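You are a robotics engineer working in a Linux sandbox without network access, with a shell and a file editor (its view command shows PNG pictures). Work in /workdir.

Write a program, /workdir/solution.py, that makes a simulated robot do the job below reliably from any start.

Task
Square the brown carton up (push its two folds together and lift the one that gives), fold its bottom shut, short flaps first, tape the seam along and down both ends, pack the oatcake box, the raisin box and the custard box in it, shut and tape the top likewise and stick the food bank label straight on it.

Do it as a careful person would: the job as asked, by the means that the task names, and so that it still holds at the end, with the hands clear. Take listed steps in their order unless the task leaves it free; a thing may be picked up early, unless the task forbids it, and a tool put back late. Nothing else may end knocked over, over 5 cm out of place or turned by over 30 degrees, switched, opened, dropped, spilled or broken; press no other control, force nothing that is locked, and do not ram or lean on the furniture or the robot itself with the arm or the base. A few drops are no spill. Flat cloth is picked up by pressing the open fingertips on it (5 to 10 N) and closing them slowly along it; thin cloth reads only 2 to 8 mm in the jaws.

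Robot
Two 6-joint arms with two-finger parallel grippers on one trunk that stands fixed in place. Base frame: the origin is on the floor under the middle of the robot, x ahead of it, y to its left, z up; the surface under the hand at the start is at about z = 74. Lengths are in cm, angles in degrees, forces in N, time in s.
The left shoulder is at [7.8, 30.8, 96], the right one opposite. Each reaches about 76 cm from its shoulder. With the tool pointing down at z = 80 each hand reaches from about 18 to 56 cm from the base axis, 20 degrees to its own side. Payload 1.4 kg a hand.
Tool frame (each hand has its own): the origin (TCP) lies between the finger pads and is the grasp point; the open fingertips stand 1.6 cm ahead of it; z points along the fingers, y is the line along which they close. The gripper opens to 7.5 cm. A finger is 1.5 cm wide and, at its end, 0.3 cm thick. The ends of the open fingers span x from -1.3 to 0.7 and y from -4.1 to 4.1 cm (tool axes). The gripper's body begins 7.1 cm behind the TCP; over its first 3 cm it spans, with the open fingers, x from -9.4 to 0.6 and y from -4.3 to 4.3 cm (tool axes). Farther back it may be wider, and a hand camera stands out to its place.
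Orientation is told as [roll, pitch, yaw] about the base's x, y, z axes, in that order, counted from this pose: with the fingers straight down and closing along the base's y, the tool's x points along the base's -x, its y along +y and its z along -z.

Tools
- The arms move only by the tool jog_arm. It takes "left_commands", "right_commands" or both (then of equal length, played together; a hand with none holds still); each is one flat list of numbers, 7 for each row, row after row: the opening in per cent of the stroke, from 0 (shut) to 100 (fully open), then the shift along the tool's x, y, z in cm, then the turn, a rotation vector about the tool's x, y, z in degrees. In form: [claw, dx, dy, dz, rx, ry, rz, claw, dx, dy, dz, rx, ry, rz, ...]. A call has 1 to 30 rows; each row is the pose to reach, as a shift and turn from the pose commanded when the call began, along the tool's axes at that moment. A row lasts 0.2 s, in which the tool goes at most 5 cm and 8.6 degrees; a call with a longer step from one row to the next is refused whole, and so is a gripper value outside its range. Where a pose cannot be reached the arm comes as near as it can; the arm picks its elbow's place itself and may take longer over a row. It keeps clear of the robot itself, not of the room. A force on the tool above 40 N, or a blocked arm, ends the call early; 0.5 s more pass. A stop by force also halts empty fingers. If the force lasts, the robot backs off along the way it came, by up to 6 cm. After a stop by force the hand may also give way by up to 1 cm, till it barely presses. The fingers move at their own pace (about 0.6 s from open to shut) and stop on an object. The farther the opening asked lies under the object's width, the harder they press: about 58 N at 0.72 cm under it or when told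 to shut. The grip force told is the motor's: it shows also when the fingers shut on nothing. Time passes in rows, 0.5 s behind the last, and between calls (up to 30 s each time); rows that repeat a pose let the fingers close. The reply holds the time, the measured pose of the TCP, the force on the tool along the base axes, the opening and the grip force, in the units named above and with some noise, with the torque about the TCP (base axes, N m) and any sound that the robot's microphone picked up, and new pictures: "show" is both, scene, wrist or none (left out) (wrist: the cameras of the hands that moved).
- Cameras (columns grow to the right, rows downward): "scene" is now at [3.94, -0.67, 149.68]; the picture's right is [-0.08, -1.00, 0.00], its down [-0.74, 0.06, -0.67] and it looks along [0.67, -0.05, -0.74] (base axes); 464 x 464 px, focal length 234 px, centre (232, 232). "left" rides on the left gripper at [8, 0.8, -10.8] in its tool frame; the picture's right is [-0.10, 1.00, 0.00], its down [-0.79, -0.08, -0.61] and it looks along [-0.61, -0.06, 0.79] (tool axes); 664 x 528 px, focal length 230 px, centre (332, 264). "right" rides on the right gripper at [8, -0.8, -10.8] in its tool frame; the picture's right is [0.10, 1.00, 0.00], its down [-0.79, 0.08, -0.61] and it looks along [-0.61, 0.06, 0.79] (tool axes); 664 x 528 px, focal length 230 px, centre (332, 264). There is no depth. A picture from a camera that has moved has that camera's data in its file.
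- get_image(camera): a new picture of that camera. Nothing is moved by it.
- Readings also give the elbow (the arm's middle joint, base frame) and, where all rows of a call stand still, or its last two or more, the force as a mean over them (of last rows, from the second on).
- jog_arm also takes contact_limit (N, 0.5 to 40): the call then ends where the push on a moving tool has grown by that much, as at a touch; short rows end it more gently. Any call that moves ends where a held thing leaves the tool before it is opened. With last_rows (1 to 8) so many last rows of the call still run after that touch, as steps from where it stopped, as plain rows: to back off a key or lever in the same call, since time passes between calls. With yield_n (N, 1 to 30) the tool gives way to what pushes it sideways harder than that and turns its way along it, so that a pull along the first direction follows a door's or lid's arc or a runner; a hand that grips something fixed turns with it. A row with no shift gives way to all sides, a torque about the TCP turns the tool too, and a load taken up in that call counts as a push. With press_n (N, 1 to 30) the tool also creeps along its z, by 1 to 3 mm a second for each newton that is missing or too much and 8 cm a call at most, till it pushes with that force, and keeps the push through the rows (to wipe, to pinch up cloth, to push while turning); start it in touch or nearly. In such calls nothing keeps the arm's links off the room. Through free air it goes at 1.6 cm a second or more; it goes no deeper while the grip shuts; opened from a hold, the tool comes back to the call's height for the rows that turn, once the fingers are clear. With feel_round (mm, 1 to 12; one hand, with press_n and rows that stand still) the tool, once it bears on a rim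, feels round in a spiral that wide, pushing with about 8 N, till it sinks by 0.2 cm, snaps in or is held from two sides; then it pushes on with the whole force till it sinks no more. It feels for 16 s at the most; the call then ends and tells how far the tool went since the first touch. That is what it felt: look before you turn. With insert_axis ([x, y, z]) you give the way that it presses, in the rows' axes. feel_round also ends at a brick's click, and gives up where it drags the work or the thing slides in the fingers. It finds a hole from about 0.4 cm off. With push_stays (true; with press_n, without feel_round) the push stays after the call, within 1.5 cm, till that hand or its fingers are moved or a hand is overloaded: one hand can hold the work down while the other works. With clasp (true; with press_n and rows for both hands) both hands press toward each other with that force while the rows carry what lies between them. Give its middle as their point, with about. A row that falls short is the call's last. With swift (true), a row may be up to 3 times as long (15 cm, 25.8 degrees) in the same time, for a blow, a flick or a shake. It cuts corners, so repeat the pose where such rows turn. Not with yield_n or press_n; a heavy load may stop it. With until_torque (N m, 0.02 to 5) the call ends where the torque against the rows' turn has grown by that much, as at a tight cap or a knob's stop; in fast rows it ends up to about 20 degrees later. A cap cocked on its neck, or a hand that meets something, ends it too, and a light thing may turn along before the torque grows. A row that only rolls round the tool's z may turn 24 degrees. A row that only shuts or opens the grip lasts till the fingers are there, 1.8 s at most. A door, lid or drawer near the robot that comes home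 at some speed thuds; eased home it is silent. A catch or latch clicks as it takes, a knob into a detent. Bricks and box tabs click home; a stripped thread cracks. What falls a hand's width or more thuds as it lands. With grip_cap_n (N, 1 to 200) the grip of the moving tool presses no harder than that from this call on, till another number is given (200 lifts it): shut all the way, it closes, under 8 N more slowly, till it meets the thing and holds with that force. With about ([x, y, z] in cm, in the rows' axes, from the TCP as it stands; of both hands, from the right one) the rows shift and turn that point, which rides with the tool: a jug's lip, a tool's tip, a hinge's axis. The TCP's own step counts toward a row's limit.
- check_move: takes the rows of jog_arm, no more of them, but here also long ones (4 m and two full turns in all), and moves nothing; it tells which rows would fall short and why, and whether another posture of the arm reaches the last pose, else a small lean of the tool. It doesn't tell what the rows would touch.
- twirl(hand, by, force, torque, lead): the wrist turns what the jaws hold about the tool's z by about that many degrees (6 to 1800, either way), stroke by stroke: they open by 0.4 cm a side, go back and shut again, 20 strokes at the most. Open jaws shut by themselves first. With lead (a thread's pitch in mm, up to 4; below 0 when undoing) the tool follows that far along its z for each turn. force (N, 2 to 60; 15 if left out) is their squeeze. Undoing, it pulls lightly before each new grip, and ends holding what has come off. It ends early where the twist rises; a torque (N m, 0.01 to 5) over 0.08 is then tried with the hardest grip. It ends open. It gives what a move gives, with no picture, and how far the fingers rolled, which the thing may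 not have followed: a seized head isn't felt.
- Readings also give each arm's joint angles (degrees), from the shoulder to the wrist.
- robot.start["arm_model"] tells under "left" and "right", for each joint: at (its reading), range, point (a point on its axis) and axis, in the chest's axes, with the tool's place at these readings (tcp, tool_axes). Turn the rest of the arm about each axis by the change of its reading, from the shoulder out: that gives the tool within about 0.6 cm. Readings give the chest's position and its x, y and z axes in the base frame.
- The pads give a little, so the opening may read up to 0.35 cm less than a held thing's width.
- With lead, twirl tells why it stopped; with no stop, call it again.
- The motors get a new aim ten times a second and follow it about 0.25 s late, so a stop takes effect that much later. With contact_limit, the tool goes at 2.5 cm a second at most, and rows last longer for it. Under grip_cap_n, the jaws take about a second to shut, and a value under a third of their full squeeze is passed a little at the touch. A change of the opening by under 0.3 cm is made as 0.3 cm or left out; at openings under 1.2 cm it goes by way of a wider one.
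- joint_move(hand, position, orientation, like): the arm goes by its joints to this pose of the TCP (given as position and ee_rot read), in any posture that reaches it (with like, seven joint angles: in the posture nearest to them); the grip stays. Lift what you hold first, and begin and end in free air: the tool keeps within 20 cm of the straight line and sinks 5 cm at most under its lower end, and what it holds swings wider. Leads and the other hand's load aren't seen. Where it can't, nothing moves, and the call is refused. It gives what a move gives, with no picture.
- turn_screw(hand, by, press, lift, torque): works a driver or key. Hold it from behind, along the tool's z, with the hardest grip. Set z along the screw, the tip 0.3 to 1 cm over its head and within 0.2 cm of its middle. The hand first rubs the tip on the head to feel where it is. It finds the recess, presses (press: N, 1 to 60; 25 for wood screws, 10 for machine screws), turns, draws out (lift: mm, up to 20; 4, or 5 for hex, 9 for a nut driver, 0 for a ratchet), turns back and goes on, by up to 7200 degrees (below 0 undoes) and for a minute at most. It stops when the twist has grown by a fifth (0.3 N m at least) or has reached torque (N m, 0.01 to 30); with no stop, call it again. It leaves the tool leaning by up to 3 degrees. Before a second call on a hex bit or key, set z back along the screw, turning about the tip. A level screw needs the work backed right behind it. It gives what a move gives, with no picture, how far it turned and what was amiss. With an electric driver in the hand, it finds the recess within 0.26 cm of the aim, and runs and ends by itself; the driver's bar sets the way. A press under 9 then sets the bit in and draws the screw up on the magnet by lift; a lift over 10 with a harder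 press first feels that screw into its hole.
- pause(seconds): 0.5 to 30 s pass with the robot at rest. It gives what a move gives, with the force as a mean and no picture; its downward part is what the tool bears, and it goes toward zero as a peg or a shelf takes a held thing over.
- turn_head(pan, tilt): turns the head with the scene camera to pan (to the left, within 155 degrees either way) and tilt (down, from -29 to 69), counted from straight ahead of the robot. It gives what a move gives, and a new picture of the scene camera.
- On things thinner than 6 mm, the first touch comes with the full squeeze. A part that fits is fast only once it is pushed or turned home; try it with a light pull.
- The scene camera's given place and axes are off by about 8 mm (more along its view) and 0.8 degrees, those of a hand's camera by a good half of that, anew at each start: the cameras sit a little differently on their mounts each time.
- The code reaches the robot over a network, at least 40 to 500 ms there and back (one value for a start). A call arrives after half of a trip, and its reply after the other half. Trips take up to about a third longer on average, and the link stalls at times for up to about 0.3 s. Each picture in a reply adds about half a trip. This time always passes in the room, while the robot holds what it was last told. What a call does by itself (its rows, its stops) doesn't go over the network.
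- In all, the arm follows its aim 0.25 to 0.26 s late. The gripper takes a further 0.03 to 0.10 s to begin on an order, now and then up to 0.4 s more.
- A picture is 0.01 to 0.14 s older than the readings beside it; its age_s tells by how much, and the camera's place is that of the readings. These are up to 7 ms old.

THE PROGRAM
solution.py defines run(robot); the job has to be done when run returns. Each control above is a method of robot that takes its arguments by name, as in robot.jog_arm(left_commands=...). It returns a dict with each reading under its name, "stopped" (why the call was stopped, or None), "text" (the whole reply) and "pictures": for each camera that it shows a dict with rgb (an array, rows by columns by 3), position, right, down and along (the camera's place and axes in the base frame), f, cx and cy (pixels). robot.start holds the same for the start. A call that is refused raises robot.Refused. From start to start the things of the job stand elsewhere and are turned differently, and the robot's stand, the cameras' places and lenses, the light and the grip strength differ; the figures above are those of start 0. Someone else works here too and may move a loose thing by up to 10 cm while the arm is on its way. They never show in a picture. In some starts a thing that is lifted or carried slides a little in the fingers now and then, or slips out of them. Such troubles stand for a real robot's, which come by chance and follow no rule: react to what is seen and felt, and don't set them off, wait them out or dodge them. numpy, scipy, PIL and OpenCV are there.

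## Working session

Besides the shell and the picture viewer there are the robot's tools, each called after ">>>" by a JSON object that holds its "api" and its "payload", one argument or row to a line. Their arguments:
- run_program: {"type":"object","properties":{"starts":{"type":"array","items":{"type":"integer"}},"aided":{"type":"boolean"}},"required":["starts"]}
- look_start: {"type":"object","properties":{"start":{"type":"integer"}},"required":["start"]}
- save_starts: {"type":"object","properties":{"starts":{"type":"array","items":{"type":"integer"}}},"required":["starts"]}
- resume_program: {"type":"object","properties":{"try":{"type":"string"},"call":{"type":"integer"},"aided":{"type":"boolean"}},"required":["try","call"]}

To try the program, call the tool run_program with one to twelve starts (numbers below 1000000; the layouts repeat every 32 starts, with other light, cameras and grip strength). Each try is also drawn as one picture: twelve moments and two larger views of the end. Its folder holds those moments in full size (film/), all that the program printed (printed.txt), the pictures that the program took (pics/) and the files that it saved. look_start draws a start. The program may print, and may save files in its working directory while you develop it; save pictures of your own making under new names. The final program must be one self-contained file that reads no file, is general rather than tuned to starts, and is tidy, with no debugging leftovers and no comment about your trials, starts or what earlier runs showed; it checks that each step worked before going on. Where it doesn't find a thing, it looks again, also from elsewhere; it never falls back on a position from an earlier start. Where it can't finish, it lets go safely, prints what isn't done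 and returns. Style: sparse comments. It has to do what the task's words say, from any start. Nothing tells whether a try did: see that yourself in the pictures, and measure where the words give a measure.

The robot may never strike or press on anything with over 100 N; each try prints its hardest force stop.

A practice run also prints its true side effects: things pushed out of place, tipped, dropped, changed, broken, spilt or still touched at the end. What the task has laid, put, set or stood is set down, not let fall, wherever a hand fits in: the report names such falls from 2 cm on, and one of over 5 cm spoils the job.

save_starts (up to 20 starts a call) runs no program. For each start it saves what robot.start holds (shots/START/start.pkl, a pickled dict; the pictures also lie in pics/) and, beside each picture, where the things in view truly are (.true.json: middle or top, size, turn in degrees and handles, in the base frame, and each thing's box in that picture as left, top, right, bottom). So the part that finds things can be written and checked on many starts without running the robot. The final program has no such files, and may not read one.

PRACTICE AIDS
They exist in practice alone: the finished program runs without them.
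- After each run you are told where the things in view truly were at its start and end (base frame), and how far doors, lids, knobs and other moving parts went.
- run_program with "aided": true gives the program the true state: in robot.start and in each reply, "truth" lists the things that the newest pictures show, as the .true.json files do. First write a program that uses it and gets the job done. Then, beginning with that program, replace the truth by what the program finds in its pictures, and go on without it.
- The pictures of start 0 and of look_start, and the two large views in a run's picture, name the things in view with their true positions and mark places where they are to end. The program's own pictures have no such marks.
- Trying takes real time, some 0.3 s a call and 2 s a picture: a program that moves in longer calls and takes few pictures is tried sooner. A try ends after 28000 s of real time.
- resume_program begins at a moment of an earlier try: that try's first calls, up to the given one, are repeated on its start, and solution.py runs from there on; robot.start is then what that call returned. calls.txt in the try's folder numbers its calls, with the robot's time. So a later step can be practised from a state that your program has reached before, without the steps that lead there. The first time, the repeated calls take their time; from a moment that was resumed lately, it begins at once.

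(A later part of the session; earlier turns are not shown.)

```bash
cd /workdir && cat src/poses.py
```

```text
# ---------------------------------------------------------------- the things, and the hands' poses on them

TABLE = 74.0
LONG, WIDE, WALL, FLAP = 11.2, 7.7, 10.1, 7.5
FLAT, TUBE, LYING = A(25.2, 37.4, 1.3), A(25.2, 22.8, 15.8), A(17.9, 22.8, 15.8)
UPTURNED, UPRIGHT = 17.7, 10.6
BOXES = {'oatcake box': A(13, 5.6, 4), 'raisin box': A(10, 5.4, 3.6), 'custard box': A(11, 5.5, 4.2)}
LABEL, FEEDER = A(11.4, 7.6, 7.5), A(11.8, 12, 7.5)
GUN_GRIP = frame(A(cos(60), 0, -sin(60)), A(1, 0, 1))
HEAD = {'pan': 0, 'tilt': 69}
LOOKOUT = {hand: Aim((30, 36 * s, 108), lean(-35 * s, 12), TCP, grip=100) for hand, s in SIDE.items()}
HUB, ROLLER = A(12.8, 2.7, 0), A(23.4, -3.4, 0)
GUN_BALLS = np.array([[-4, 0, 0, 2.2], [0, 0, 0, 2.2], [4, 0, 0, 2.2], [*HUB, 5.6], [18, -1, 0, 3.5], [*ROLLER, 2]])


class Gun(Block):
    """The tape gun lying on its side, told by the middle of its handle."""

    def __init__(self, foot, yaw):
        super().__init__(foot, yaw, (0, 0, 0))

    def rim(self):
        return np.array([[*self.at(x, y, 2.9), r] for x, y, _, r in GUN_BALLS])

    def gap(self, s):
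        return apart(self.rim(), s)


def eased(hand, aim):
    """The aim with the tool leant outward just as far as the arm needs."""
    axis = unit(np.cross(aim.p - A(6, 30 * SIDE[hand], 0), Z))
    leant = (aim.but(R=rotv(axis * tilt) @ aim.R) for tilt in range(0, 46, 3))
    return next((a for a in leant if a.joints(hand)[1] > 3), aim)


def box_aim(box, grasp, up=0, grip=None):
    """grasp: how far the jaws sit from the middle, and their pitch, side lean and turn on the box."""
    shift, pitch, side, turn = grasp
    W = box.W @ rotv(Z * turn)
    R = W @ rpy(side, pitch, 0)
    tcp = W @ A(shift, 0, box.size[2] - 0.4 - abs(side) / 40)
    return Aim(box.at(z=up), R, -R.T @ tcp, grip=grip)


def pack_way(carton, size, count):
    """The grasp for the first, second or third box, and the jaws' way down between the standing flaps."""
    z = size[2] + 0.3
    if count == 2:
        return (-2.2, 0), [eased('left', Aim(carton.at(-3.2, -2, z + up), carton.W @ DOWN, TCP)) for up in (20, 15, 11, 6.5, 3.7)]
    x, tilt = ((-3, 8), (3.6, -13))[count]
    way = [(0, 1.5, 25, 0), (0, 1.5, 15, 0), (0, 1.5, 9.2, 0), (0.8, -1.1, 9.2, 0), (0.9, -1.2, 7.2, 2), (1, -2.2, z + 1.8, 10), (1, -2.3, z + 0.4, 10)]
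    return (0, -10), [eased('left', Aim(carton.at(x * k, y, h), carton.W @ rotv(Y * tilt * k) @ lean(-90, pitch), TCP)) for k, y, h, pitch in way]


def drag_aim(flat, hand, z, f=(0, 0, 0)):
    return eased(hand, Aim(flat.at(-2, 14 * SIDE[hand], z), lean(-40, 25) if hand == 'left' else lean(15, 15), f=f, grip=0))


def pin_aim(flat, x, z, f=(0, 0, 0)):
    """The left fingertip between the two layers at the near edge, x deep."""
    pitch = np.interp(flat.at(-12.6, 6)[0], [26, 32], [16, 30])
    return Aim(flat.at(x - 12.6, 6, z), flat.W @ rotv(-Y * pitch) @ rotv(-X * 10) @ lean(0, 0, -90), f=flat.W @ A(*f), grip=0)


def raise_aim(flat, floor, angle, out=0, f=0):
    """The right fingertip on the fold that gives, with its wall raised to an angle."""
    up, r = np.interp(angle, [0, 20, 60, 90], [0, 0.8, 1.6, 0]), np.interp(angle, [60, 90], [15, 13.4])
    inward = A(0, sin(angle), cos(angle))
    p = A(np.interp(angle, [45, 100], [-10, 1.5]), -3.75 - r * cos(angle), floor + r * sin(angle))
    p -= inward * (0.35 + out) if angle > 60 else Y * out
    forward = np.interp(flat.at(-10, -18.7)[0], [30, 38], [0, 22])
    R = rotv(X * np.interp(angle, [0, 30, 80, 140], [48, 45, 25, 20])) @ lean(0, np.interp(angle, [30, 100], [forward, 2]))
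    return Aim(flat.at(*p), flat.W @ R, TIP + A(0, 0.35 * up, -up), flat.W @ (Y if angle < 90 else inward) * f, 0)


def upend_aim(lying, angle, pitch=None, depth=2.5, up=0.5, grip=0):
    """The right jaws round the upper near flap, with the carton tipped over its far edge by an angle."""
    length = lying.size[0]
    R = rotv(Y * (pitch or np.clip(angle, 27, 84))) @ frame(A(cos(30), sin(30), 0), A(sin(30), -cos(30), 0))
    return Aim(lying.at(length / 2, 0, up) + lying.W @ rotv(Y * angle) @ A(depth - length, -1.5, 15.4), lying.W @ R, TCP, grip=grip)


def flap_axes(carton, hand, long, angle):
    """A folding flap's outward normal, and the way from its crease to its edge."""
    out = carton.W @ (-X if long else Y) * SIDE[hand]
    return np.array([out * cos(angle) + Z * sin(angle), Z * cos(angle) - out * sin(angle)])


def flap_aim(carton, hinge, hand, long, angle, out=0, push=0, down=0):
    s, axes = SIDE[hand], flap_axes(carton, hand, long, angle)
    if long:
        p = carton.at(-s * WIDE, 2 * s - 1 - (hinge == UPRIGHT), hinge) + A(0.5 + out, np.interp(angle, [30, 90], [6, 5.5])) @ axes
        tilt = np.interp(carton.foot[0], [36, 39], [54, 60]) if hinge == UPTURNED else np.interp(angle, [30, 58, 90], [54, 50, 34])
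        R, at = lean(0, tilt) if s > 0 else lean(91, 57), TIP
    else:
        p = carton.at(0, s * LONG, hinge - 0.4) + A(0.3 + out, 5.5) @ axes
        R, at = lean(-s * 90, np.interp(angle, [0, 90, 135, 150], [50, 42, 28, 19])), TIP + X * 0.5 * (angle < 60)
    return Aim(p, carton.W @ R, at, -push * axes[0] - Z * down, 100 * (long and s > 0))


def hold_aim(carton, hinge, z, f=0):
    return Aim(carton.at(0, 6.5, hinge + z), carton.W @ lean(-90, 50), f=-Z * f, grip=100)


def swivel_aim(gun, up=0, grip=None):
    return eased('right', Aim(gun.at(2, 0, 2.9 + up), gun.W @ DOWN, TCP, grip=grip))


def gun_aim(gun, up=0, grip=100):
    return Aim(gun.at(2, 0, 2.9 + up), gun.W @ GUN_GRIP, TCP, grip=grip)


def roller_aim(carton, hinge, roller, y, z, fy=0, fz=0):
    R = rotv(-X * 8) @ np.column_stack([-Z, -Y, -X]) @ rotv(-Z * 9) @ GUN_GRIP
    return Aim(carton.at(0, y, hinge + z), carton.W @ R, roller, carton.W @ A(0, fy, fz), 0)


def inspect_aim(carton, hinge):
    return eased('right', Aim(carton.at(0, -LONG - 11, hinge + 3), carton.W @ lean(90, 55), TCP, grip=100))


def clasp_aim(centre, way, reach, hand, tilt, out=0, f=0, lead=0):
    """A shut fingertip on the wall whose normal heads `way` (the left hand's), or on the one opposite."""
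    outward = SIDE[hand] * A(cos(way), sin(way), 0)
    p = centre + outward * (reach + 0.4 + out) + np.cross(Z, outward) * lead
    return Aim(p, lean(-SIDE[hand] * 74, tilt), f=-outward * f, grip=0)


def shove_aim(carton, hand, way, out=0):
    """A shut fingertip by the end of the near wall (way 1) or the far one (way -1)."""
    s = SIDE[hand]
    return eased(hand, Aim(carton.at(-way * (WIDE + 0.5 + out), s * 8.3, 7.5), carton.W @ lean(-s * (90 - 6 * way), 52), grip=0))


def topple_aim(carton, edge, hand, angle, out=0, f=0):
    """A shut fingertip as a pivot on an end wall, with the carton tipped over its far edge by an angle."""
    s, k = SIDE[hand], np.interp(angle, [0, 40], [0, 1])
    W = rotv(Z * carton.yaw * (1 - k))
    p = carton.at(WIDE) * (1 - k) + edge * k + W @ rotv(Y * angle) @ A(-12.3, s * (LONG + 0.4 + out), 12)
    return Aim(p, W @ rotv(-Y * 12) @ rotv(-X * 42 * s) @ DOWN, f=-W @ Y * s * f, grip=0)


def label_aim(label, hand, depth, up=0, grip=40, tilt=68):
    return Aim(label.at(depth - 5.7, 0, 7.5 + up), label.W @ lean(0, tilt, 90 * SIDE[hand]), grip=grip)


def stick_aim(place, hand, tilt, back, up, grip=0):
    s = SIDE[hand]
    return Aim(place.at(0, s * (3.8 + back), up), place.W @ lean(-90 * s, tilt, 90 * s), grip=grip)


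def rub_aim(place, hand, x, y, up, f=0):
    s = SIDE[hand]
    return Aim(place.at(x, s * y, up), place.W @ lean(-90 * s, 40), f=-Z * f, grip=0)


def spacing(a, b):
    return min(a.gap(b.rim()), b.gap(a.rim()))


def blend(a, b, t):
    return Block(a.foot + (b.foot - a.foot) * t, a.yaw + wrap(b.yaw - a.yaw, 180) * t, a.size)
```

```bash
cd /workdir && sed -n 1,420p src/job.py
```

```text
# ---------------------------------------------------------------- looking and recovering

class Worker(Body):
    def __init__(self, robot):
        super().__init__(robot)
        self.table = Block((65, -10, TABLE - 10), 0, (90, 150, 10))
        self.things, self.packed, self.put_down = {}, [], None
        self.form, self.hinge = FLAT_FORM, UPTURNED
        self.label = self.gun_home = self.feeder_home = self.holder = None
        pictures = robot.start['pictures']
        self.white = {hand: table_shade(View(pictures[hand]))[1] for hand in HANDS}
        self.mount = {hand: find_hand_mount(pictures[hand], self.white[hand], self.arm[hand]) for hand in HANDS}

    def blocks(self, *without):
        return [self.table] + [b for name, b in self.things.items() if name not in without]

    def slack(self, hand, aims, *without):
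        """The least room, in cm, that these aims leave to the joints' limits and to things not meant to be touched."""
        least = np.inf
        for aim in aims:
            q, margin = aim.joints(hand)
            if margin < 0:
                return margin - 10
            s = balls(hand, q, (aim.grip or 0) * 0.075)
            asked = balls(hand, q + give(hand, q, aim.p, aim.f)) if aim.f.any() else s
            least = min(least, margin / 3, off_plate(s), off_plate(asked), *(b.gap(s) for b in self.blocks(*without)[1:]))
        return least

    def go(self, left=None, right=None, **options):
        if not self.move(left, right, **options):
            raise Trouble('an arm was stopped')

    def one(self, hand, aims, **options):
        self.go(**{hand: aims}, **options)

    def both(self, aims, **options):
        self.go(*map(aims, HANDS), **options)

    def wait(self, seconds):
        self.take(self.robot.pause(seconds=seconds))

    def look(self):
        view = View(self.robot.get_image(camera='scene')['pictures']['scene'], self.mount['scene'])
        arms = np.vstack([self.shape(h, ik(h, arm.p, arm.R)[0]) for h, arm in self.arm.items()])
        self.sight = Sight(view, table_shade(view)[0], arms)
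        return self.sight

    def peer(self, hand):
        """A look through a hand's camera, with the dark fingers left out."""
        sight = Sight(View(self.robot.get_image(camera=hand)['pictures'][hand], self.mount[hand]), self.white[hand])
        arm = self.arm[hand]
        wedge = sight.area([arm.point(A(0.7, s * (arm.width / 2 + y), z)) for s in (1, -1) for y, z in ((1, 2.4), (6, -6), (6, -13))])
        sight.seen = 1 - cv2.dilate(cv2.medianBlur(fingers(sight.shade), 15), KERNEL) * wedge
        return sight

    def seek(self, name, finder):
        """Finds a thing in the newest picture, or else from other places."""
        found = finder(self.sight)
        for pan, tilt in ((25, 62), (-25, 62)):
            if found is None:
                self.take(self.robot.turn_head(pan=pan, tilt=tilt))
                found = finder(self.look())
                self.take(self.robot.turn_head(**HEAD))
        for hand in HANDS:
            if found is None:
                self.travel(**{hand: LOOKOUT[hand]})
                found = finder(self.peer(hand))
                self.rest()
        if found is None:
            raise Trouble(f'the {name} is not to be seen as it should be')
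        return found

    def survey(self):
        self.rest()
        self.look()
        for name in BOXES:
            if name not in self.packed:
                self.things[name] = self.seek(name, lambda sight: sight.box(name, self.top))
        self.things['gun'] = self.seek('tape gun', lambda sight: sight.gun(self.top))
        self.find_label(self.label is None)
        note(self, 'survey')

    def find_label(self, needed):
        def finder(sight):
            return sight.label(Block((self.edge + 36, self.side - 50, TABLE), 0, (36, 100, 5)))

        self.label = self.seek('label', finder) if needed else finder(self.sight) or self.label
        self.things['feeder'] = Block(self.label.at(1.4), self.label.yaw, (14.2, 12, 7.6))

    def likeliest(self, sight, forms):
        fits = [(sight.card(self.top, self.things.get('gun'), form), form) for form in forms]
        return max((f for f in fits if f[0] and f[0].fit > 0.88), key=lambda f: f[0].fit, default=None)

    def find_carton(self, *forms):
        """Surveys the table and finds the carton in the form it last had, or in the likeliest of those given."""
        self.survey()
        self.things['carton'], self.form = self.seek('carton', lambda sight: self.likeliest(sight, forms or [self.form]))
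        note(self, 'carton')
        return self.things['carton']

    def expect(self, place, form=None):
        self.form = form or self.form
        self.things['carton'] = Block(place.foot, place.yaw, self.form.size)

    def unmoved(self, name, old, new, within):
        note(self, 'unmoved', name, new and (new.foot - old.foot)[:2], new and round(wrap(new.yaw - old.yaw, 180), 1), getattr(new, 'fit', ''))
        if new is None or norm(new.foot - old.foot) > within or abs(wrap(new.yaw - old.yaw, 180)) > 5 * within:
            raise Trouble(f'the {name} has moved')
        return new

    def confirm_carton(self):
        carton = self.things['carton']
        self.unmoved('carton', carton, self.look().card(self.top, self.things.get('gun'), self.form, carton), 1.6)

    def back_off(self):
        """Sets down what a hand still holds and takes both hands clear."""
        for hand, arm in self.arm.items():
            if arm.width < 1 and arm.load:
                arm.held = arm.load = self.put_down = None
            way, arm.way_out = arm.way_out, []
            if not way and norm(arm.p - REST[hand].p) > 4:
                grip = arm.grip if arm.held is not None or arm.grip < 5 and arm.width < 0.15 else min(100, arm.width / 0.075 + 30)
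                here = Aim(arm.p, arm.R, TCP, grip=grip)
                backward = -arm.R[:, 2] * (arm.held is None)
                options = [here.but(by) for by in (backward * 5 + Z * 3, backward * 2 + Z * 5, Z * 5, Z * 2)]
                way = [here, next((aim for aim in options if self.slack(hand, [aim], *self.things) > 0), here)]
            if way:
                self.move(**{hand: way}, step=1.2)
        put_down, self.put_down = self.put_down, None
        if put_down:
            put_down()

    def attempt(self, step, *args, tries=4):
        for left in reversed(range(tries)):
            try:
                return step(*args)
            except Trouble as trouble:
                print(f'{step.__name__}: {trouble}')
                self.back_off()
                if not left:
                    raise


# ---------------------------------------------------------------- the job

class Job(Worker):
    def begin(self):
        self.rest()
        self.mount['scene'] = find_mount(self.take(self.robot.turn_head(**HEAD))['pictures']['scene'])
        self.edge, self.side = self.look().table()
        self.top = Block((self.edge + 26, self.side - 63, TABLE), 0, (52, 126, 5))
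        self.find_carton()

    def make_room(self):
        """Eases the label feeder back a little where it leaves the carton too little room."""
        for _ in range(3):
            self.find_carton()
            label, self.feeder_home = self.label, self.feeder_home or self.label
            by = min(56 - self.things['feeder'].corners()[:, 0].min(), 3.7 - norm(label.foot - self.feeder_home.foot))
            if by < 0.7:
                return
            ways = [(hand, [label_aim(label, hand, depth, -4.5, 0, tilt) for depth in (-2, 1, 2.4)]) for hand in HANDS for tilt in (60, 52)]
            hand, way = max(ways, key=lambda way: min(self.slack(*way, 'feeder'), 3))
            self.travel(**{hand: way[0]})
            self.one(hand, way[1])
            self.steady(hand)
            self.one(hand, way[2].but(f=label.W @ X * 3), step=0.6)
            start, push = self.arm[hand].point(), 3
            while push < 24 and (moved := (self.arm[hand].point() - start) @ label.W @ X) < by - 0.4:
                push += 2 * (moved < 0.6) + 0.8
                self.one(hand, way[2].but(label.W @ X * moved, f=label.W @ X * push), step=0.5)
                note(self, 'feeder', 'food bank label', moved, push)
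            self.one(hand, way[:2][::-1], step=1.5)

    @property
    def spot(self):
        """Where the carton is worked on."""
        limit = self.things['feeder'].corners()[:, 0].min() - 15
        return Block((max(min(39, limit), self.edge + 9), -1, TABLE), 0, self.form.size)

    # ------------------------------------------------------------ boxes

    def grasps(self, name, options):
        box, rated = self.things[name], []
        for grasp in options:
            aims = [box_aim(box, grasp, up, 100) for up in (0, 5)]
            if min(aim.joints('left')[1] for aim in aims) > 3:
                room = min(self.slack('left', aims[:1], name), 0.5)
                rated.append((abs(grasp[0]) * 3 + abs(grasp[1]) / 2 + abs(grasp[2]) * 2 - room * 25, room, grasp))
        return [grasp for _, room, grasp in sorted(rated) if room > -0.8]

    def lift_box(self, name, grasp):
        box = self.things[name]
        self.travel(box_aim(box, grasp, 5, 100))
        self.go(box_aim(box, grasp, 3.2))
        box = blend(box, self.unmoved(name, box, self.peer('left').box(name, Block(box.foot, 0, (24, 24, 4))), 2.4), 0.9)
        self.go(box_aim(box, grasp, 2.8))
        self.steady('left')
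        self.go(box_aim(box, grasp), step=1)
        if self.left.p[2] > self.left.aim.point(TCP)[2] + 1:
            raise Trouble(f'a finger came down on the {name}')
        self.go(box_aim(box, grasp, grip=0), hold=5, grip_cap_n=12)
        note(self, 'box', name, self.left.width)
        if abs(self.left.width - box.size[1]) > 0.7:
            raise Trouble(f'missed the {name}')
        del self.things[name]
        aim = self.left.aim
        along = aim.R.T @ box.W
        self.left.held = np.array([[*(aim.at + along @ A(x, 0, 2)), 3] for x in np.linspace(-1, 1, 3) * (box.size[0] / 2 - 2)])
        self.left.load, self.put_down = (1.2, aim.at), lambda: self.set_box(name, box, grasp)
        self.go(box_aim(box, grasp, 5.5), step=2)

    def release(self, by):
        self.left.held = self.left.load = self.put_down = None
        self.go(self.left.aim.but(grip=min(100, (self.left.width + by) / 0.075)), hold=3)

    def set_box(self, name, place, grasp):
        self.travel(box_aim(place, grasp, 5.5))
        self.go([box_aim(place, grasp, 1.5), box_aim(place, grasp, -0.2)], step=1.2)
        self.release(1.7)
        self.things[name] = place
        self.go(box_aim(place, grasp, 5))

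    def parking(self, name, grasp, handy):
        """A free place at the left for a box held so; if handy, one where an upright hand can take it again."""
        box, level = self.things[name], (grasp[0], grasp[1], 0, grasp[3])
        others = self.blocks(name)[1:] + [Block((50, -16.5, TABLE), 0, (70, 80, 5))]
        places = [Block((x, y, TABLE), yaw, box.size) for x in np.arange(max(self.edge + 4.5, 27), 64, 1.5)
                  for y in np.arange(self.side - 4.5, 28, -1) for yaw in (0, 90, 180, -90)]
        for place in sorted(places, key=lambda b: b.foot[0] - b.foot[1] + abs(wrap(b.yaw - box.yaw)) / 40):
            rim = place.rim()
            if rim[:, 0].min() < self.edge + 1.5 or rim[:, 1].max() > self.side - 1.5 or min(b.gap(rim) for b in others) < 2.7:
                continue
            slack = [self.slack('left', [box_aim(place, g, up, 97) for up in (0, 5.5)], name)
                     for g in (level, (0, 0, 0, 0), (0, 0, 0, 180))]
            if slack[0] > 0.5 and (not handy or max(slack[1:]) > 0.5):
                return place, level
        return None

    def park(self, name):
        options = [(shift, pitch, side, turn) for turn in (0, 180) for shift in (0, 2, -2)
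                   for pitch in range(-50, 51, 10) for side in (0, 8, -8, 16, -16, 24, -24)]
        for handy, grasp in product((True, False), self.grasps(name, options)[:6]):
            found = self.parking(name, grasp, handy)
            if found:
                self.lift_box(name, grasp)
                self.set_box(name, *found)
                return True
        return False

    def clear_table(self):
        zone = Block((38, -14.5, TABLE), 0, (46, 80, 5))
        for _ in range(6):
            self.find_carton()
            names = [name for name in BOXES if name in self.things and zone.gap(self.things[name].rim()) < 0]
            if not names:
                return
            if not any(self.park(name) for name in sorted(names, key=lambda name: -self.things[name].foot[1])):
                break
        raise Trouble('no way to move the boxes aside')

    # ------------------------------------------------------------ squaring up

    def opening_slack(self, flat):
        swept = Block(flat.at(0, 6), flat.yaw, (25.2, 49.4, 15))
        room = min(spacing(b, swept) for name, b in self.things.items() if name != 'carton')
        room = min(room, flat.at(-14, 6)[0] - self.edge, flat.corners()[:, 0].min() - self.edge + 2)
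        if room < 0:
            return room - 3
        tube = Block(flat.at(0, 7.6), flat.yaw, TUBE)
        left = [pin_aim(flat, x, 0, (0, 0, -f)) for x, f in ((-1.6, 0), (-1.6, 11), (1, 22))]
        right = [raise_aim(flat, 0.2, a, out) for a, out in ((0, 2.5), (45, 0), (90, 0), (140, 0))]
        right += [upend_aim(tube, 0, *more, grip=100) for more in ((45, -2.5), (27, 2.5, 0))]
        return min(room, self.slack('left', left, 'carton'), self.slack('right', right, 'carton'))

    def flat_place(self, flat):
        places = [Block((x, y, TABLE), yaw, FLAT) for x in np.arange(35, 54, 1.0) for y in range(-26, -3, 2) for yaw in range(-20, 21, 5)]
        places.sort(key=lambda b: norm(b.foot - flat.foot) + abs(b.yaw - flat.yaw) / 6 + abs(b.yaw) / 4 + abs(b.foot[1] + 13) / 3)
        best = -np.inf, None
        for place in places:
            best = max(best, (self.opening_slack(place), place), key=lambda b: b[0])
            if best[0] > 1.5:
                break
        return best

    def drag(self, flat, place):
        self.travel(*(drag_aim(flat, h, 6) for h in HANDS))
        self.confirm_carton()
        self.both(lambda h: drag_aim(flat, h, 0.2), step=1.5)
        z = {h: self.arm[h].point()[2] - TABLE for h in HANDS}
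        way = [blend(flat, place, t) for t in np.linspace(0, 1, 5)]
        pull = {h: unit(drag_aim(place, h, 0).p - drag_aim(flat, h, 0).p + 1e-3) * 3 - Z * 6 for h in HANDS}
        self.both(lambda h: [drag_aim(flat, h, z[h], -Z * 6)] + [drag_aim(b, h, z[h], pull[h]) for b in way], step=1.2)
        self.both(lambda h: [drag_aim(place, h, z[h], -Z * 3), drag_aim(place, h, z[h]), drag_aim(place, h, 6)])
        self.expect(place)

    def lay_out(self):
        """Slides the flat carton to where both hands can open it."""
        for _ in range(3):
            flat = self.things['carton']
            slack, place = self.flat_place(flat)
            note(self, 'lay', place.foot, place.yaw, slack, self.opening_slack(flat))
            if self.opening_slack(flat) > min(slack - 0.5, 0.7) and abs(flat.yaw) < 22:
                return
            self.drag(flat, place)
            self.find_carton()

    def pin(self, flat):
        """Gets the left fingertip onto the lower layer; returns the table's height as the right one reads it."""
        over = raise_aim(flat, 0, 0, 2.5)
        self.travel(pin_aim(flat, -1.6, 5), over.but(Z * 8))
        self.confirm_carton()
        self.go(pin_aim(flat, -1.6, -0.8), over.but(-Z * 0.6), step=1.2)
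        z, floor = (self.arm[h].point()[2] - TABLE for h in HANDS)
        self.go(pin_aim(flat, -1.6, z, (0, 0, -11)))
        bare, x = self.left.point()[2], 1.0
        for up in (0.6, 0.85, 0.4):
            self.go([pin_aim(flat, x - 2.5, z + up + 0.4), pin_aim(flat, x - 1.8, z + up)], step=0.6)
            self.steady('left', within=0.12)
            self.go(pin_aim(flat, x, z + up), step=0.5)
            self.go(pin_aim(flat, x, z + 0.35, (0, 0, -11)))
            note(self, 'pin', round(self.left.point()[2] - bare, 2))
            if 0.12 < self.left.point()[2] - bare < 0.55:
                self.go(pin_aim(flat, x, z + 0.35, (3, 0, -22)))
                return floor
            self.go(pin_aim(flat, x, z + 1.2))
            x += 0.5
        raise Trouble('found no hold on the lower layer')

    def see_fold(self):
        """The carton's outline when flat, and how far its wall stands up, with the hands on it."""
        carton, self.form = self.likeliest(self.look(), (FLAT_FORM, TUBE_FORM)) or (None, self.form)
        if carton is None:
            raise Trouble('lost sight of the carton')
        self.things['carton'] = carton
        note(self, 'carton')
        return unfolded(carton, self.form)

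    def square_up(self):
        flat, angle = unfolded(self.find_carton(FLAT_FORM, TUBE_FORM), self.form)
        if angle > 85:
            return
        if self.form is FLAT_FORM:
            self.lay_out()
            flat = self.things['carton']
        floor = self.pin(flat)
        flat, angle = self.see_fold()
        self.go(right=[raise_aim(flat, floor + 0.3, angle, out) for out in (2, -1)], step=0.6)
        self.go(right=[raise_aim(flat, floor, max(a, angle), 0, 6) for a in (0, 3, 10, 20, 30, 45, 60)], step=1.2)
        bend = 132
        for _ in range(3):
            self.go(right=[raise_aim(flat, floor, a, 0, 4) for a in np.linspace(75, bend, 6)], step=1.2)
            note(self, 'bent', bend)
            self.wait(8)
            self.go(right=[raise_aim(flat, floor, a, 1) for a in (bend - 10, 112, 100)] + [raise_aim(flat, floor, 88, 5)], step=1.5)
            angle = self.see_fold()[1]
            if not 55 < angle < 88:
                break
            bend = min(bend + (91 - angle) * 1.5, 152)
        self.go(self.left.aim.but(f=(0, 0, 0)))
        self.go(self.left.aim.but(flat.W @ A(-2.5, 1, 2)), self.right.aim.but((0, -3, 3)), step=1)
        self.go(self.left.aim.but(flat.W @ A(0, 5, 5)))
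        if unfolded(self.find_carton(FLAT_FORM, TUBE_FORM), self.form)[1] < 84:
            raise Trouble('the carton is not square')

    def tip_up(self, lying, spot):
        """Takes the lying carton by its upper near flap, draws it upright and carries it to the spot."""
        near = Block(lying.at(spot.foot[0] - lying.at(lying.size[0] / 2 + WIDE)[0]), lying.yaw, lying.size)
        goal = Block(spot.at(-lying.size[0] / 2 - WIDE), spot.yaw, lying.size)
        self.travel(right=upend_aim(lying, 0, 50, -3, grip=100).but((0, -3, 2)))
        self.confirm_carton()
        self.go(right=[upend_aim(lying, 0, 45, -2.5, 0, 100), upend_aim(lying, 0, up=0, grip=100)], step=2)
        self.go(right=[upend_aim(lying, 0, up=0, grip=45), upend_aim(lying, 10, grip=32), upend_aim(lying, 20, grip=20)], step=1.5)
        self.go(right=upend_aim(lying, 20), hold=4, grip_cap_n=20)
        note(self, 'pinched', self.right.width)
        if not 0.1 < self.right.width < 1:
            raise Trouble('missed the flap')
        self.go(right=[upend_aim(blend(lying, near, min((a - 20) / 40, 1)), a, up=a / 55) for a in range(27, 91, 9)], step=2, turn=3)
        note(self, 'stood')
        self.go(right=[upend_aim(near, 90, up=2.6), upend_aim(goal, 90, up=2.6)], step=1.2, turn=3)
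        note(self, 'carried')
        self.go(right=[upend_aim(goal, 90, up=0.3), upend_aim(goal, 90, up=0.3, grip=50)], step=1, hold=2)
        self.go(right=[upend_aim(goal, 90, 70, -2.5, grip=70), upend_aim(goal, 90, 55, -3.5, grip=70).but((-2, -5, 0))], step=1.5)

    def stand_up(self, hinge, form):
        upright = standing(hinge, 0, 0)
        lying = self.find_carton(form, upright)
        if self.form is form:
            self.tip_up(lying, self.spot)
            self.expect(self.spot, upright)
            self.find_carton(form, upright)
        if self.form is form:
            raise Trouble('the carton did not stand up')
        self.hinge = hinge

    # ------------------------------------------------------------ moving the carton

    def clasp(self, aim):
        """Brings both fingertips onto opposite walls; returns how far out of their aims they bear."""
        self.travel(*(aim(h, 3.5, 0).but(Z * 2.5) for h in HANDS))
        self.confirm_carton()
        self.both(lambda h: aim(h, 1.5, 0), step=2)
        self.steady(*HANDS)
        self.both(lambda h: [aim(h, 0, 0), aim(h, -0.3, 4)], step=0.7)
        out = np.mean([(self.arm[h].point() - aim(h, 0, 0).p) @ (aim(h, 1, 0).p - aim(h, 0, 0).p) for h in HANDS])
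        note(self, 'clasp', round(out, 2))
        if abs(out) > 1.2:
            raise Trouble('the fingers did not meet the walls')
        return out

    def swing(self, goal, turn):
        """Holds two opposite walls between shut fingertips, slides the carton and turns it as far as the arms allow."""
        def aim(h, out, f, t=0, up=0):
            centre = carton.foot + (goal - carton.foot) * t + Z * (self.hinge - 2.8 + up)
            return clasp_aim(centre, way + by * t, reach, h, 40 if carton.size[2] < self.hinge + 6 else 48, out, f, lead * (t > 0))

        carton = self.things['carton']
        pairs = [(90 + wrap(carton.yaw + offset, 180), reach) for offset, reach in ((0, LONG), (90, WIDE))]
```

```bash
cd /workdir && sed -n 421,800p src/job.py
```

```text
        strokes = [(np.clip(way + turn, 45, 135) - way, way, reach) for way, reach in pairs if abs(way - 90) < 53]
        by, way, reach = min(strokes, key=lambda s: abs(turn - s[0]))
        lead, force = np.clip(by / 5, -1, 1) * (0.3 + 0.55 * len(self.packed)), 5 + 0.7 * len(self.packed)
        out = self.clasp(aim)
        self.both(lambda h: [aim(h, out, force, t) for t in np.linspace(0, 1, 9)], step=1, hold=1)
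        note(self, 'swung')
        self.both(lambda h: [aim(h, out, 0, 1), aim(h, 2, 0, 1), aim(h, 2.5, 0, 1, 3)], step=1)
        self.expect(Block(goal, carton.yaw + by, carton.size))

    def shove(self, by):
        """Pushes the carton away, or draws it nearer, by the two ends of a long wall."""
        carton, way = self.things['carton'], np.sign(by)
        goal = Block(carton.foot + X * by, 0, carton.size)
        self.travel(*(shove_aim(carton, h, way, 3).but((0, 2 * SIDE[h], 2)) for h in HANDS))
        self.confirm_carton()
        self.both(lambda h: shove_aim(carton, h, way, 1.5), step=2)
        self.steady(*HANDS)
        push = X * way * 0.5 * len(self.packed)
        self.both(lambda h: [shove_aim(place, h, way).but(f=push) for place in (carton, goal)], step=0.7, hold=1)
        self.both(lambda h: [shove_aim(goal, h, way, 1.5), shove_aim(goal, h, way, 2).but((0, 4 * SIDE[h], 3))], step=1.5)
        self.expect(goal)

    def position(self, place=None, taped_end=False):
        """Brings the standing carton square onto its place; if asked, with its taped end to the left."""
        for _ in range(9):
            carton, goal = self.find_carton(), (place or self.spot).foot
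            turn, off = -carton.yaw, carton.foot - goal
            if taped_end and self.sight.taped(carton, self.hinge + 0.3, -1) > self.sight.taped(carton, self.hinge + 0.3, 1) + 0.3:
                turn = (turn + 200) % 360 - 20 if abs(turn) < 20 else wrap(turn + 180)
            if abs(turn) > 8 or abs(off[1]) > 3:
                self.swing(goal, turn)
            elif not -1.6 < off[0] < 3:
                self.shove(-off[0])
            else:
                return carton
        raise Trouble('the carton does not come into place')

    def topple(self):
        """Lets the shut carton down on its far side, pivoting between two fingertips."""
        def aim(h, out, f, angle=0):
            return topple_aim(carton, edge, h, angle, out, f)

        shut = standing(UPTURNED, 90, 90)
        if self.sight.taped(self.find_carton(shut), UPTURNED + 0.3, 1) < 0.3:
            return
        carton, edge = self.position(), self.spot.at(-6)
        out = self.clasp(aim)
        self.both(lambda h: [aim(h, out, 6, a) for a in range(0, 91, 10)], step=1, hold=2)
        note(self, 'toppled')
        self.both(lambda h: [aim(h, out, 0, 90), aim(h, 2, 0, 90), aim(h, 3.5, 0, 90).but(Z * 3)], step=1)
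        self.expect(Block(edge + X * LYING[0] / 2, 0, LYING), LYING_FORM)
        if self.sight.taped(self.find_carton(LYING_FORM), LYING[2], 1) > 0.3:
            raise Trouble('the carton did not tip over')

    # ------------------------------------------------------------ flaps

    def touch_flaps(self, aims, confirm=True):
        """Brings fingertips onto flaps; aims gives their poses by how far off the card they are."""
        self.travel(**aims(3))
        if confirm:
            self.confirm_carton()
        self.go(**aims(1.5))
        self.steady(*aims(0))
        self.go(**aims(0), step=1)

    def crease(self, carton, long, hands, angles):
        """Folds flaps, matching the fingers' push to how far they lag; a hand that presses on the carton braces it."""
        braces = {h: arm.aim for h, arm in self.arm.items() if h not in hands and arm.aim.f.any()}
        push, down = 5.5 if long else 4, dict.fromkeys(hands, 0)
        for angle in angles:
            for _ in range(5):
                aims = {h: flap_aim(carton, self.hinge, h, long, angle, 0, push, down[h]) for h in hands}
                sideways = sum(aim.f for aim in aims.values()) * (0.6, 0.6, 0)
                self.go(**aims, **{h: aim.but(f=aim.f - sideways) for h, aim in braces.items()}, step=1)
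                off = {h: self.arm[h].point(aim.at) - aim.p for h, aim in aims.items()}
                lag = np.mean([flap_axes(carton, h, long, angle)[0] @ off[h] for h in hands])
                note(self, 'crease' if long else 'crs', angle, round(lag, 2), round(push, 1), A(*down.values()))
                push = np.clip(push + 1.8 * lag, 2, 10 if long else 7)
                for h in hands:
                    down[h] = np.clip(down[h] + 1.5 * (off[h][2] - lag * sin(angle)), -2, 3)
                if lag < 0.45:
                    break
            if abs(lag) > 2:
                raise Trouble('a flap does not follow the finger')

    def leave_flaps(self, carton, long, angles):
        self.go(**{h: [flap_aim(carton, self.hinge, h, long, a, 1.5) for a in np.linspace(angle - 12, 45, 5)] for h, angle in angles.items()}, step=1.5)

    def fold_short(self):
        """Bends the short flaps well past level, so that they stay down; boxes inside stop the right one."""
        carton, before = self.position(), self.form
        deep = ['left'] if self.packed else HANDS
        self.touch_flaps(lambda out: {h: flap_aim(carton, self.hinge, h, False, 0, out) for h in HANDS})
        self.crease(carton, False, HANDS, (14, 24, 34, 46, 60, 75, 92))
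        self.crease(carton, False, deep, (110, 130, 148))
        self.wait(4)
        self.leave_flaps(carton, False, {h: 148 if h in deep else 92 for h in HANDS})
        self.both(lambda h: flap_aim(carton, self.hinge, h, False, 40, 4), step=2)
        note(self, 'short')
        self.find_carton(standing(self.hinge, 90, 0), before)
        if self.form is before:
            raise Trouble('a short flap still stands')

    def fold_long(self):
        def flaps(*hands):
            return lambda out: {h: flap_aim(carton, self.hinge, h, True, 0, out) for h in hands}

        def short(*more):
            return flap_aim(carton, self.hinge, 'right', False, *more).but(carton.W @ X * 2.6, R=carton.W @ lean(90, 32))

        carton, before, angles = self.position(), self.form, (12, 18, 24, 30, 36, 43, 50, 58, 66, 74, 82, 90)
        aside = Block(carton.at(0, 5 * bool(self.packed)), carton.yaw, carton.size)
        if self.packed:
            self.touch_flaps(lambda out: {**flaps('left')(out), 'right': short(45, out)})
            self.go(right=[short(70, 0, 2), short(95, 0, 11)], step=1)
            self.crease(carton, True, ['left'], angles[:8])
            self.go(right=[short(85), short(50, 3), short(30, 5)], step=1.5)
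            self.crease(carton, True, ['left'], angles[8:])
            self.leave_flaps(carton, True, {'left': 90})
            self.go([flap_aim(aside, self.hinge, 'left', True, *more) for more in ((45, 1.5), (56,), (74, 0, 3), (90, 0, 11))], step=1.2)
            self.touch_flaps(flaps('right'), False)
            self.crease(carton, True, ['right'], angles)
        else:
            self.touch_flaps(flaps(*HANDS))
            self.crease(carton, True, HANDS, angles)
        self.go(flap_aim(aside, self.hinge, 'left', True, 90, 0, 9), flap_aim(carton, self.hinge, 'right', True, 90, 0, 9))
        self.wait(4)
        self.leave_flaps(carton, True, {'right': 90})
        self.leave_flaps(aside, True, {'left': 90})
        self.go(self.left.aim.but((0, 3, 4)), self.right.aim.but((-1, -6, 3)))
        note(self, 'short')
        self.expect(carton, standing(self.hinge, 90, 53))
        self.find_carton(self.form, before)
        if self.form is before:
            raise Trouble('a long flap still stands')

    def hold(self, carton):
        """Presses both long flaps shut under the left hand's open jaws."""
        above = carton.size[2] - self.hinge
        self.travel(hold_aim(carton, self.hinge, above + 3))
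        self.confirm_carton()
        self.steady('left')
        self.go([hold_aim(carton, self.hinge, min(z, above), f) for z, f in ((4, 0), (2, 3), (0.4, 8), (0.4, 13))], step=1)
        note(self, 'held')
        if abs(self.left.point()[2] - self.left.aim.p[2]) > 1.3:
            raise Trouble('the flaps do not lie flat')
        self.things['carton'] = Block(carton.foot, carton.yaw, (*carton.size[:2], self.hinge + 0.3))

    # ------------------------------------------------------------ tape

    def confirm_gun(self, gun):
        return self.unmoved('tape gun', gun, self.peer('right').gun(Block(gun.at(6), 0, (36, 36, 6))), 2.5)

    def swivel_gun(self, to):
        gun = self.things['gun']
        self.travel(right=swivel_aim(gun, 8, 100))
        self.confirm_gun(gun)
        self.go(right=swivel_aim(gun), step=2)
        self.go(right=swivel_aim(gun, 0, 0), hold=3, grip_cap_n=200)
        if not 1.5 < self.right.width < 3.6:
            raise Trouble('missed the tape gun')
        self.go(right=[swivel_aim(blend(gun, to, t), 0.5) for t in (0, 0.5, 1)] + [swivel_aim(to)], step=1, turn=3)
        self.go(right=swivel_aim(to, 0, 100), hold=2)
        self.go(right=swivel_aim(to, 8))
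        self.things['gun'] = to
        self.survey()

    def gun_slack(self, gun):
        return self.slack('right', [gun_aim(gun, up) for up in (0, 8)], 'gun')

    def gun_station(self, gun):
        """The nearest place for the gun where the hand can take it the way it tapes with."""
        places = [Gun(gun.foot + (x, y, 0), yaw) for x, y, yaw in product(range(-10, 7, 2), range(-10, 11, 2), range(20, 61, 5))]
        others = self.blocks('gun')[1:] + [Block(self.spot.foot, 0, (40, 54, 10))]
        for place in sorted(places, key=lambda g: norm(g.at(9.5) - gun.at(9.5)) + abs(g.yaw - gun.yaw) / 6):
            if place.at(-9)[0] > self.edge and self.gun_slack(place) > 3.5 and min(b.gap(place.rim()) for b in others) > 2:
                return place
        raise Trouble('no place to take the tape gun from')

    def ready_gun(self):
        self.survey()
        self.gun_home = self.gun_home or self.things['gun']
        for _ in range(2):
            if self.gun_slack(self.things['gun']) < 1:
                self.swivel_gun(self.gun_station(self.things['gun']))

    def stow_gun(self):
        """Leaves the gun as it was found."""
        for _ in range(3):
            self.survey()
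            gun, home = self.things['gun'], self.gun_home
            if norm(gun.at(9.5) - home.at(9.5)) < 2 and abs(gun.yaw - home.yaw) < 10:
                return
            self.swivel_gun(home)
        raise Trouble('the tape gun is not back in its place')

    def take_gun(self):
        gun = self.things['gun']
        self.travel(right=gun_aim(gun, 8))
        self.go(right=gun_aim(gun, 3.5))
        seen = self.confirm_gun(gun)
        self.go(right=gun_aim(seen, 3))
        self.steady('right')
        self.go(right=gun_aim(seen), step=1.2)
        self.go(right=gun_aim(seen, grip=0), hold=4, grip_cap_n=200)
        note(self, 'gun', self.right.width)
        if not 1.5 < self.right.width < 3.6:
            raise Trouble('missed the tape gun')
        place = gun if self.gun_slack(gun) > 3 else self.gun_station(gun)
        del self.things['gun']
        self.right.held = np.column_stack([(GUN_BALLS[:, :3] - 2 * X) @ GUN_GRIP, GUN_BALLS[:, 3]])
        self.right.load, self.put_down = (4.5, GUN_GRIP.T @ X * 8), lambda: self.set_gun(place)
        self.go(right=gun_aim(gun, 10, 0), step=2)
        return place

    def set_gun(self, place):
        self.travel(right=gun_aim(place, 9, 0), step=3, turn=6)
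        self.go(right=[gun_aim(place, 3, 0), gun_aim(place, 0.3, 0)], step=1.2)
        self.right.held = self.right.load = self.put_down = None
        self.go(right=gun_aim(place, 0, 0), step=1)
        self.go(right=gun_aim(place), hold=3)
        self.things['gun'] = place
        self.go(right=gun_aim(place, 8), step=2)

    def run_tape(self, carton):
        """Lays tape up the right end wall and along the seam to just past its middle."""
        def aim(*more):
            return roller_aim(carton, self.hinge, roller, *more)

        def where():
            return carton.W.T @ (self.right.point(roller) - carton.at(z=self.hinge))

        roller = GUN_GRIP.T @ (ROLLER - 2 * X)
        self.travel(right=aim(-LONG - 6, -3), step=3, turn=6)
        self.steady('right')
        seen = self.look().roller(self.right.point(roller))
        note(self, 'roller', seen is not None and seen - self.right.point(roller))
        if seen is None:
            raise Trouble('the tape gun sits askew in the hand')
        roller = self.right.R.T @ (seen - self.right.p)
        self.go(right=aim(-LONG - 3.5, -5.5), step=1)
        self.steady('right')
        self.go(right=aim(-LONG + 0.3, -5.5), step=0.7, hold=1)
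        wall = where()[1]
        note(self, 'wall', where())
        self.right.way_out = [aim(-LONG - 5, 0), aim(-LONG - 6, 5)]
        self.go(right=[aim(wall, -5.5, 4), aim(wall, -1, 4)], step=0.7)
        for z in np.arange(-0.4, 4.5, 0.6):
            self.go(right=aim(wall, z, 4), step=0.7)
            note(self, 'up', round(z, 1), where())
            if where()[1] > wall + 1.1:
                break
        else:
            raise Trouble('the roller did not get over the edge')
        self.right.way_out, top = [], where()[2]
        self.go(right=[aim(wall + 3, top, 0, -2), aim(wall + 2.2, top, 0, -4.5), aim(wall + 14.2, top, 0.5, -4.5)], step=0.7)
        note(self, 'top', where())
        self.go(right=[aim(wall + 14.2, top), aim(wall + 13, top + 4), aim(wall + 4, top + 6)], step=1.2)

    def tape_end(self, second):
        self.ready_gun()
        carton = self.position(taped_end=second)
        self.hold(carton)
        place = self.take_gun()
        self.run_tape(carton)
        self.set_gun(place)
        self.go([hold_aim(carton, self.hinge, 0.4), hold_aim(carton, self.hinge, 5)], step=1.2)
        self.travel(REST['left'], inspect_aim(carton, self.hinge))
        down = self.peer('right').tape_down(carton, self.hinge)
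        carton = self.find_carton(standing(self.hinge, 90, 90), self.form)
        along = min(self.sight.taped(carton, self.hinge + 0.3, side) for side in (-1, 1)[:1 + second])
        note(self, 'taped', along, down)
        if along < 0.9 or down < 3:
            raise Trouble('the tape does not cover the seam and the end')
        self.expect(carton, standing(self.hinge, 90, 90))

    # ------------------------------------------------------------ packing

    def pack(self, name):
        hold = pack_way(self.position(), BOXES[name], len(self.packed))[0]
        options = [(*hold, 0, turn) for turn in (0, 180)]
        if not self.grasps(name, options) and self.park(name):
            self.position()
        if not self.grasps(name, options):
            raise Trouble(f'no hold on the {name}')
        carton = self.things['carton']
        aims = pack_way(carton, BOXES[name], len(self.packed))[1]
        self.lift_box(name, self.grasps(name, options)[0])
        self.travel(aims[0], step=3)
        self.steady('left')
        self.confirm_carton()
        for i, aim in enumerate(aims[1:]):
            self.left.way_out = aims[i::-1]
            self.go(aim, step=1.2)
            note(self, 'pack', name)
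        self.release(1)
        self.go(aims[-2::-1], step=1.5)
        self.left.way_out = []
        note(self, 'pack', name)
        if not self.peer('left').patches(name, Block(carton.foot, carton.yaw, (15, 22, 8)), 8, 2):
            raise Trouble(f'the {name} is not in the carton')
        self.packed.append(name)

    # ------------------------------------------------------------ label

    def take_label(self):
        """Pinches the end that overhangs the feeder and peels the label off; returns the hand and its tilt."""
        def rating(hand, tilt):
            way = [label_aim(label, hand, *more, tilt=tilt) for more in ((-3, 2), (-1.5, 0), (1.5, 0), (-2, 12))]
            return min(self.slack(hand, way, 'feeder'), 2.5) - tilt / 50

        self.find_label(True)
        label = self.label
        hand, tilt = max(product(HANDS, (48, 55, 62, 68)), key=lambda way: rating(*way) - (way[1] < 55))
        self.travel(**{hand: label_aim(label, hand, -3, 2, tilt=tilt)})
        seen = self.peer(hand).label(Block(label.foot, 0, (30, 30, 8)))
        label = blend(label, self.unmoved('label', label, seen, 3), 0.7)
        self.one(hand, label_aim(label, hand, -1.5, tilt=tilt))
        self.steady(hand)
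        self.one(hand, label_aim(label, hand, 1.5, tilt=tilt), step=1)
        self.arm[hand].paper = True
        self.one(hand, label_aim(label, hand, 1.5, 1, 0, tilt), hold=6, grip_cap_n=15)
        note(self, 'pinch', hand, tilt, 'food bank label')
        self.one(hand, [label_aim(label, hand, 1, 4, 0, tilt), label_aim(label, hand, -2, 12, 0, tilt)], step=1.5)
        self.arm[hand].held = np.array([[0, 0, 4, 4], [0, 1.5 * SIDE[hand], 8.5, 4]])
        return hand, tilt

    def stick_label(self):
        limit = self.things['feeder'].corners()[:, 0].min() - 21
        carton = self.position(Block((max(min(39, limit), self.edge + 9, 33), -1, TABLE), 0, LABEL))
        hand, tilt = self.holder = self.holder or self.take_label()
        other, s = HANDS[hand == 'left'], SIDE[hand]
        hover, goal = (Block(carton.at(x, s * y, UPRIGHT + 0.2), carton.yaw, LABEL) for x, y in ((-2.5, 5), (2.6, 0)))
        self.travel(**{hand: stick_aim(hover, hand, tilt, -3, 11)})
        self.steady(hand)
        self.confirm_carton()
        end = Block(hover.at(0, -5.5 * s, 3), hover.yaw, LABEL)
        seen = self.sight.label_end(end, s)
        note(self, 'over', 'food bank label', carton.yaw, seen and seen.foot - end.foot, seen and seen.yaw)
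        self.arm[hand].held = self.holder = None
        if seen is None:
            self.arm[hand].paper = False
            raise Trouble('the label is not in the hand')
        place = goal
        self.one(hand, stick_aim(place, hand, tilt, -3, 10.5))
        self.steady(hand)
        self.one(hand, [stick_aim(place, hand, tilt, -9.7 * (1 - cos(a)), 0.7 + 9.7 * sin(a)) for a in (48, 36, 24, 12, 0)], step=0.8)
        note(self, 'laid', 'food bank label')
        self.travel(**{other: rub_aim(goal, other, 0, 4, 5)})
        self.one(other, [rub_aim(goal, other, 0, *more) for more in ((3.8, 0), (3.8, 0, 6), (3.8, 1), (0.3, 1.5), (0.3, 0), (0.3, 0, 9))], step=1)
        self.one(hand, stick_aim(place, hand, tilt, 0.3, 1.2, 20), hold=3)
        self.one(hand, [stick_aim(place, hand, tilt, 4.5, 1.2, 20), stick_aim(place, hand, tilt, 12, 6, 20)], step=0.8)
        self.arm[hand].paper = False
        self.one(other, [rub_aim(goal, other, 0, 0.3, up) for up in (0, 1.5, 6)], step=1.5)

    def smooth_label(self):
        """Presses the label down all over, and checks that it lies straight."""
        carton = self.position()
        label = self.sight.stuck_label(carton, Block(carton.at(z=UPRIGHT + 0.2), carton.yaw, LABEL))
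        note(self, 'done', 'food bank label', carton.yaw, label and label.foot - carton.foot, label and label.yaw)
        if label is None or abs(wrap(label.yaw - carton.yaw, 180)) > 8:
            raise Trouble('the label does not lie straight on the top')
        self.travel(rub_aim(label, 'left', 0, -3.8, 4))
        self.confirm_carton()
        for y, x in product((-3.8, 0, 3.8), (-2.2, 2.2)):
            self.go([rub_aim(label, 'left', x, y, *more) for more in ((1.5,), (0,), (0, 6), (0,), (1.5,))], step=1.5)
        self.go(self.left.aim.but(Z * 4))

    def plan(self):
        def shut(end):
            return [(f'fold the {end} short flaps', self.fold_short), (f'fold the {end} long flaps', self.fold_long),
                    (f'tape one end of the {end}', self.tape_end, False), (f'tape the other end of the {end}', self.tape_end, True)]

        return [('find the things', self.begin), ('clear the table', self.clear_table), ('make room', self.make_room),
                ('square the carton up', self.square_up), ('stand it on end', self.stand_up, UPTURNED, TUBE_FORM), *shut('bottom'),
                ('tip it over', self.topple), ('stand it upright', self.stand_up, UPRIGHT, LYING_FORM),
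                *((f'pack the {name}', self.pack, name) for name in BOXES), *shut('top'),
                ('stick the label on', self.stick_label), ('press the label down', self.smooth_label), ('put the tape gun back', self.stow_gun)]
```

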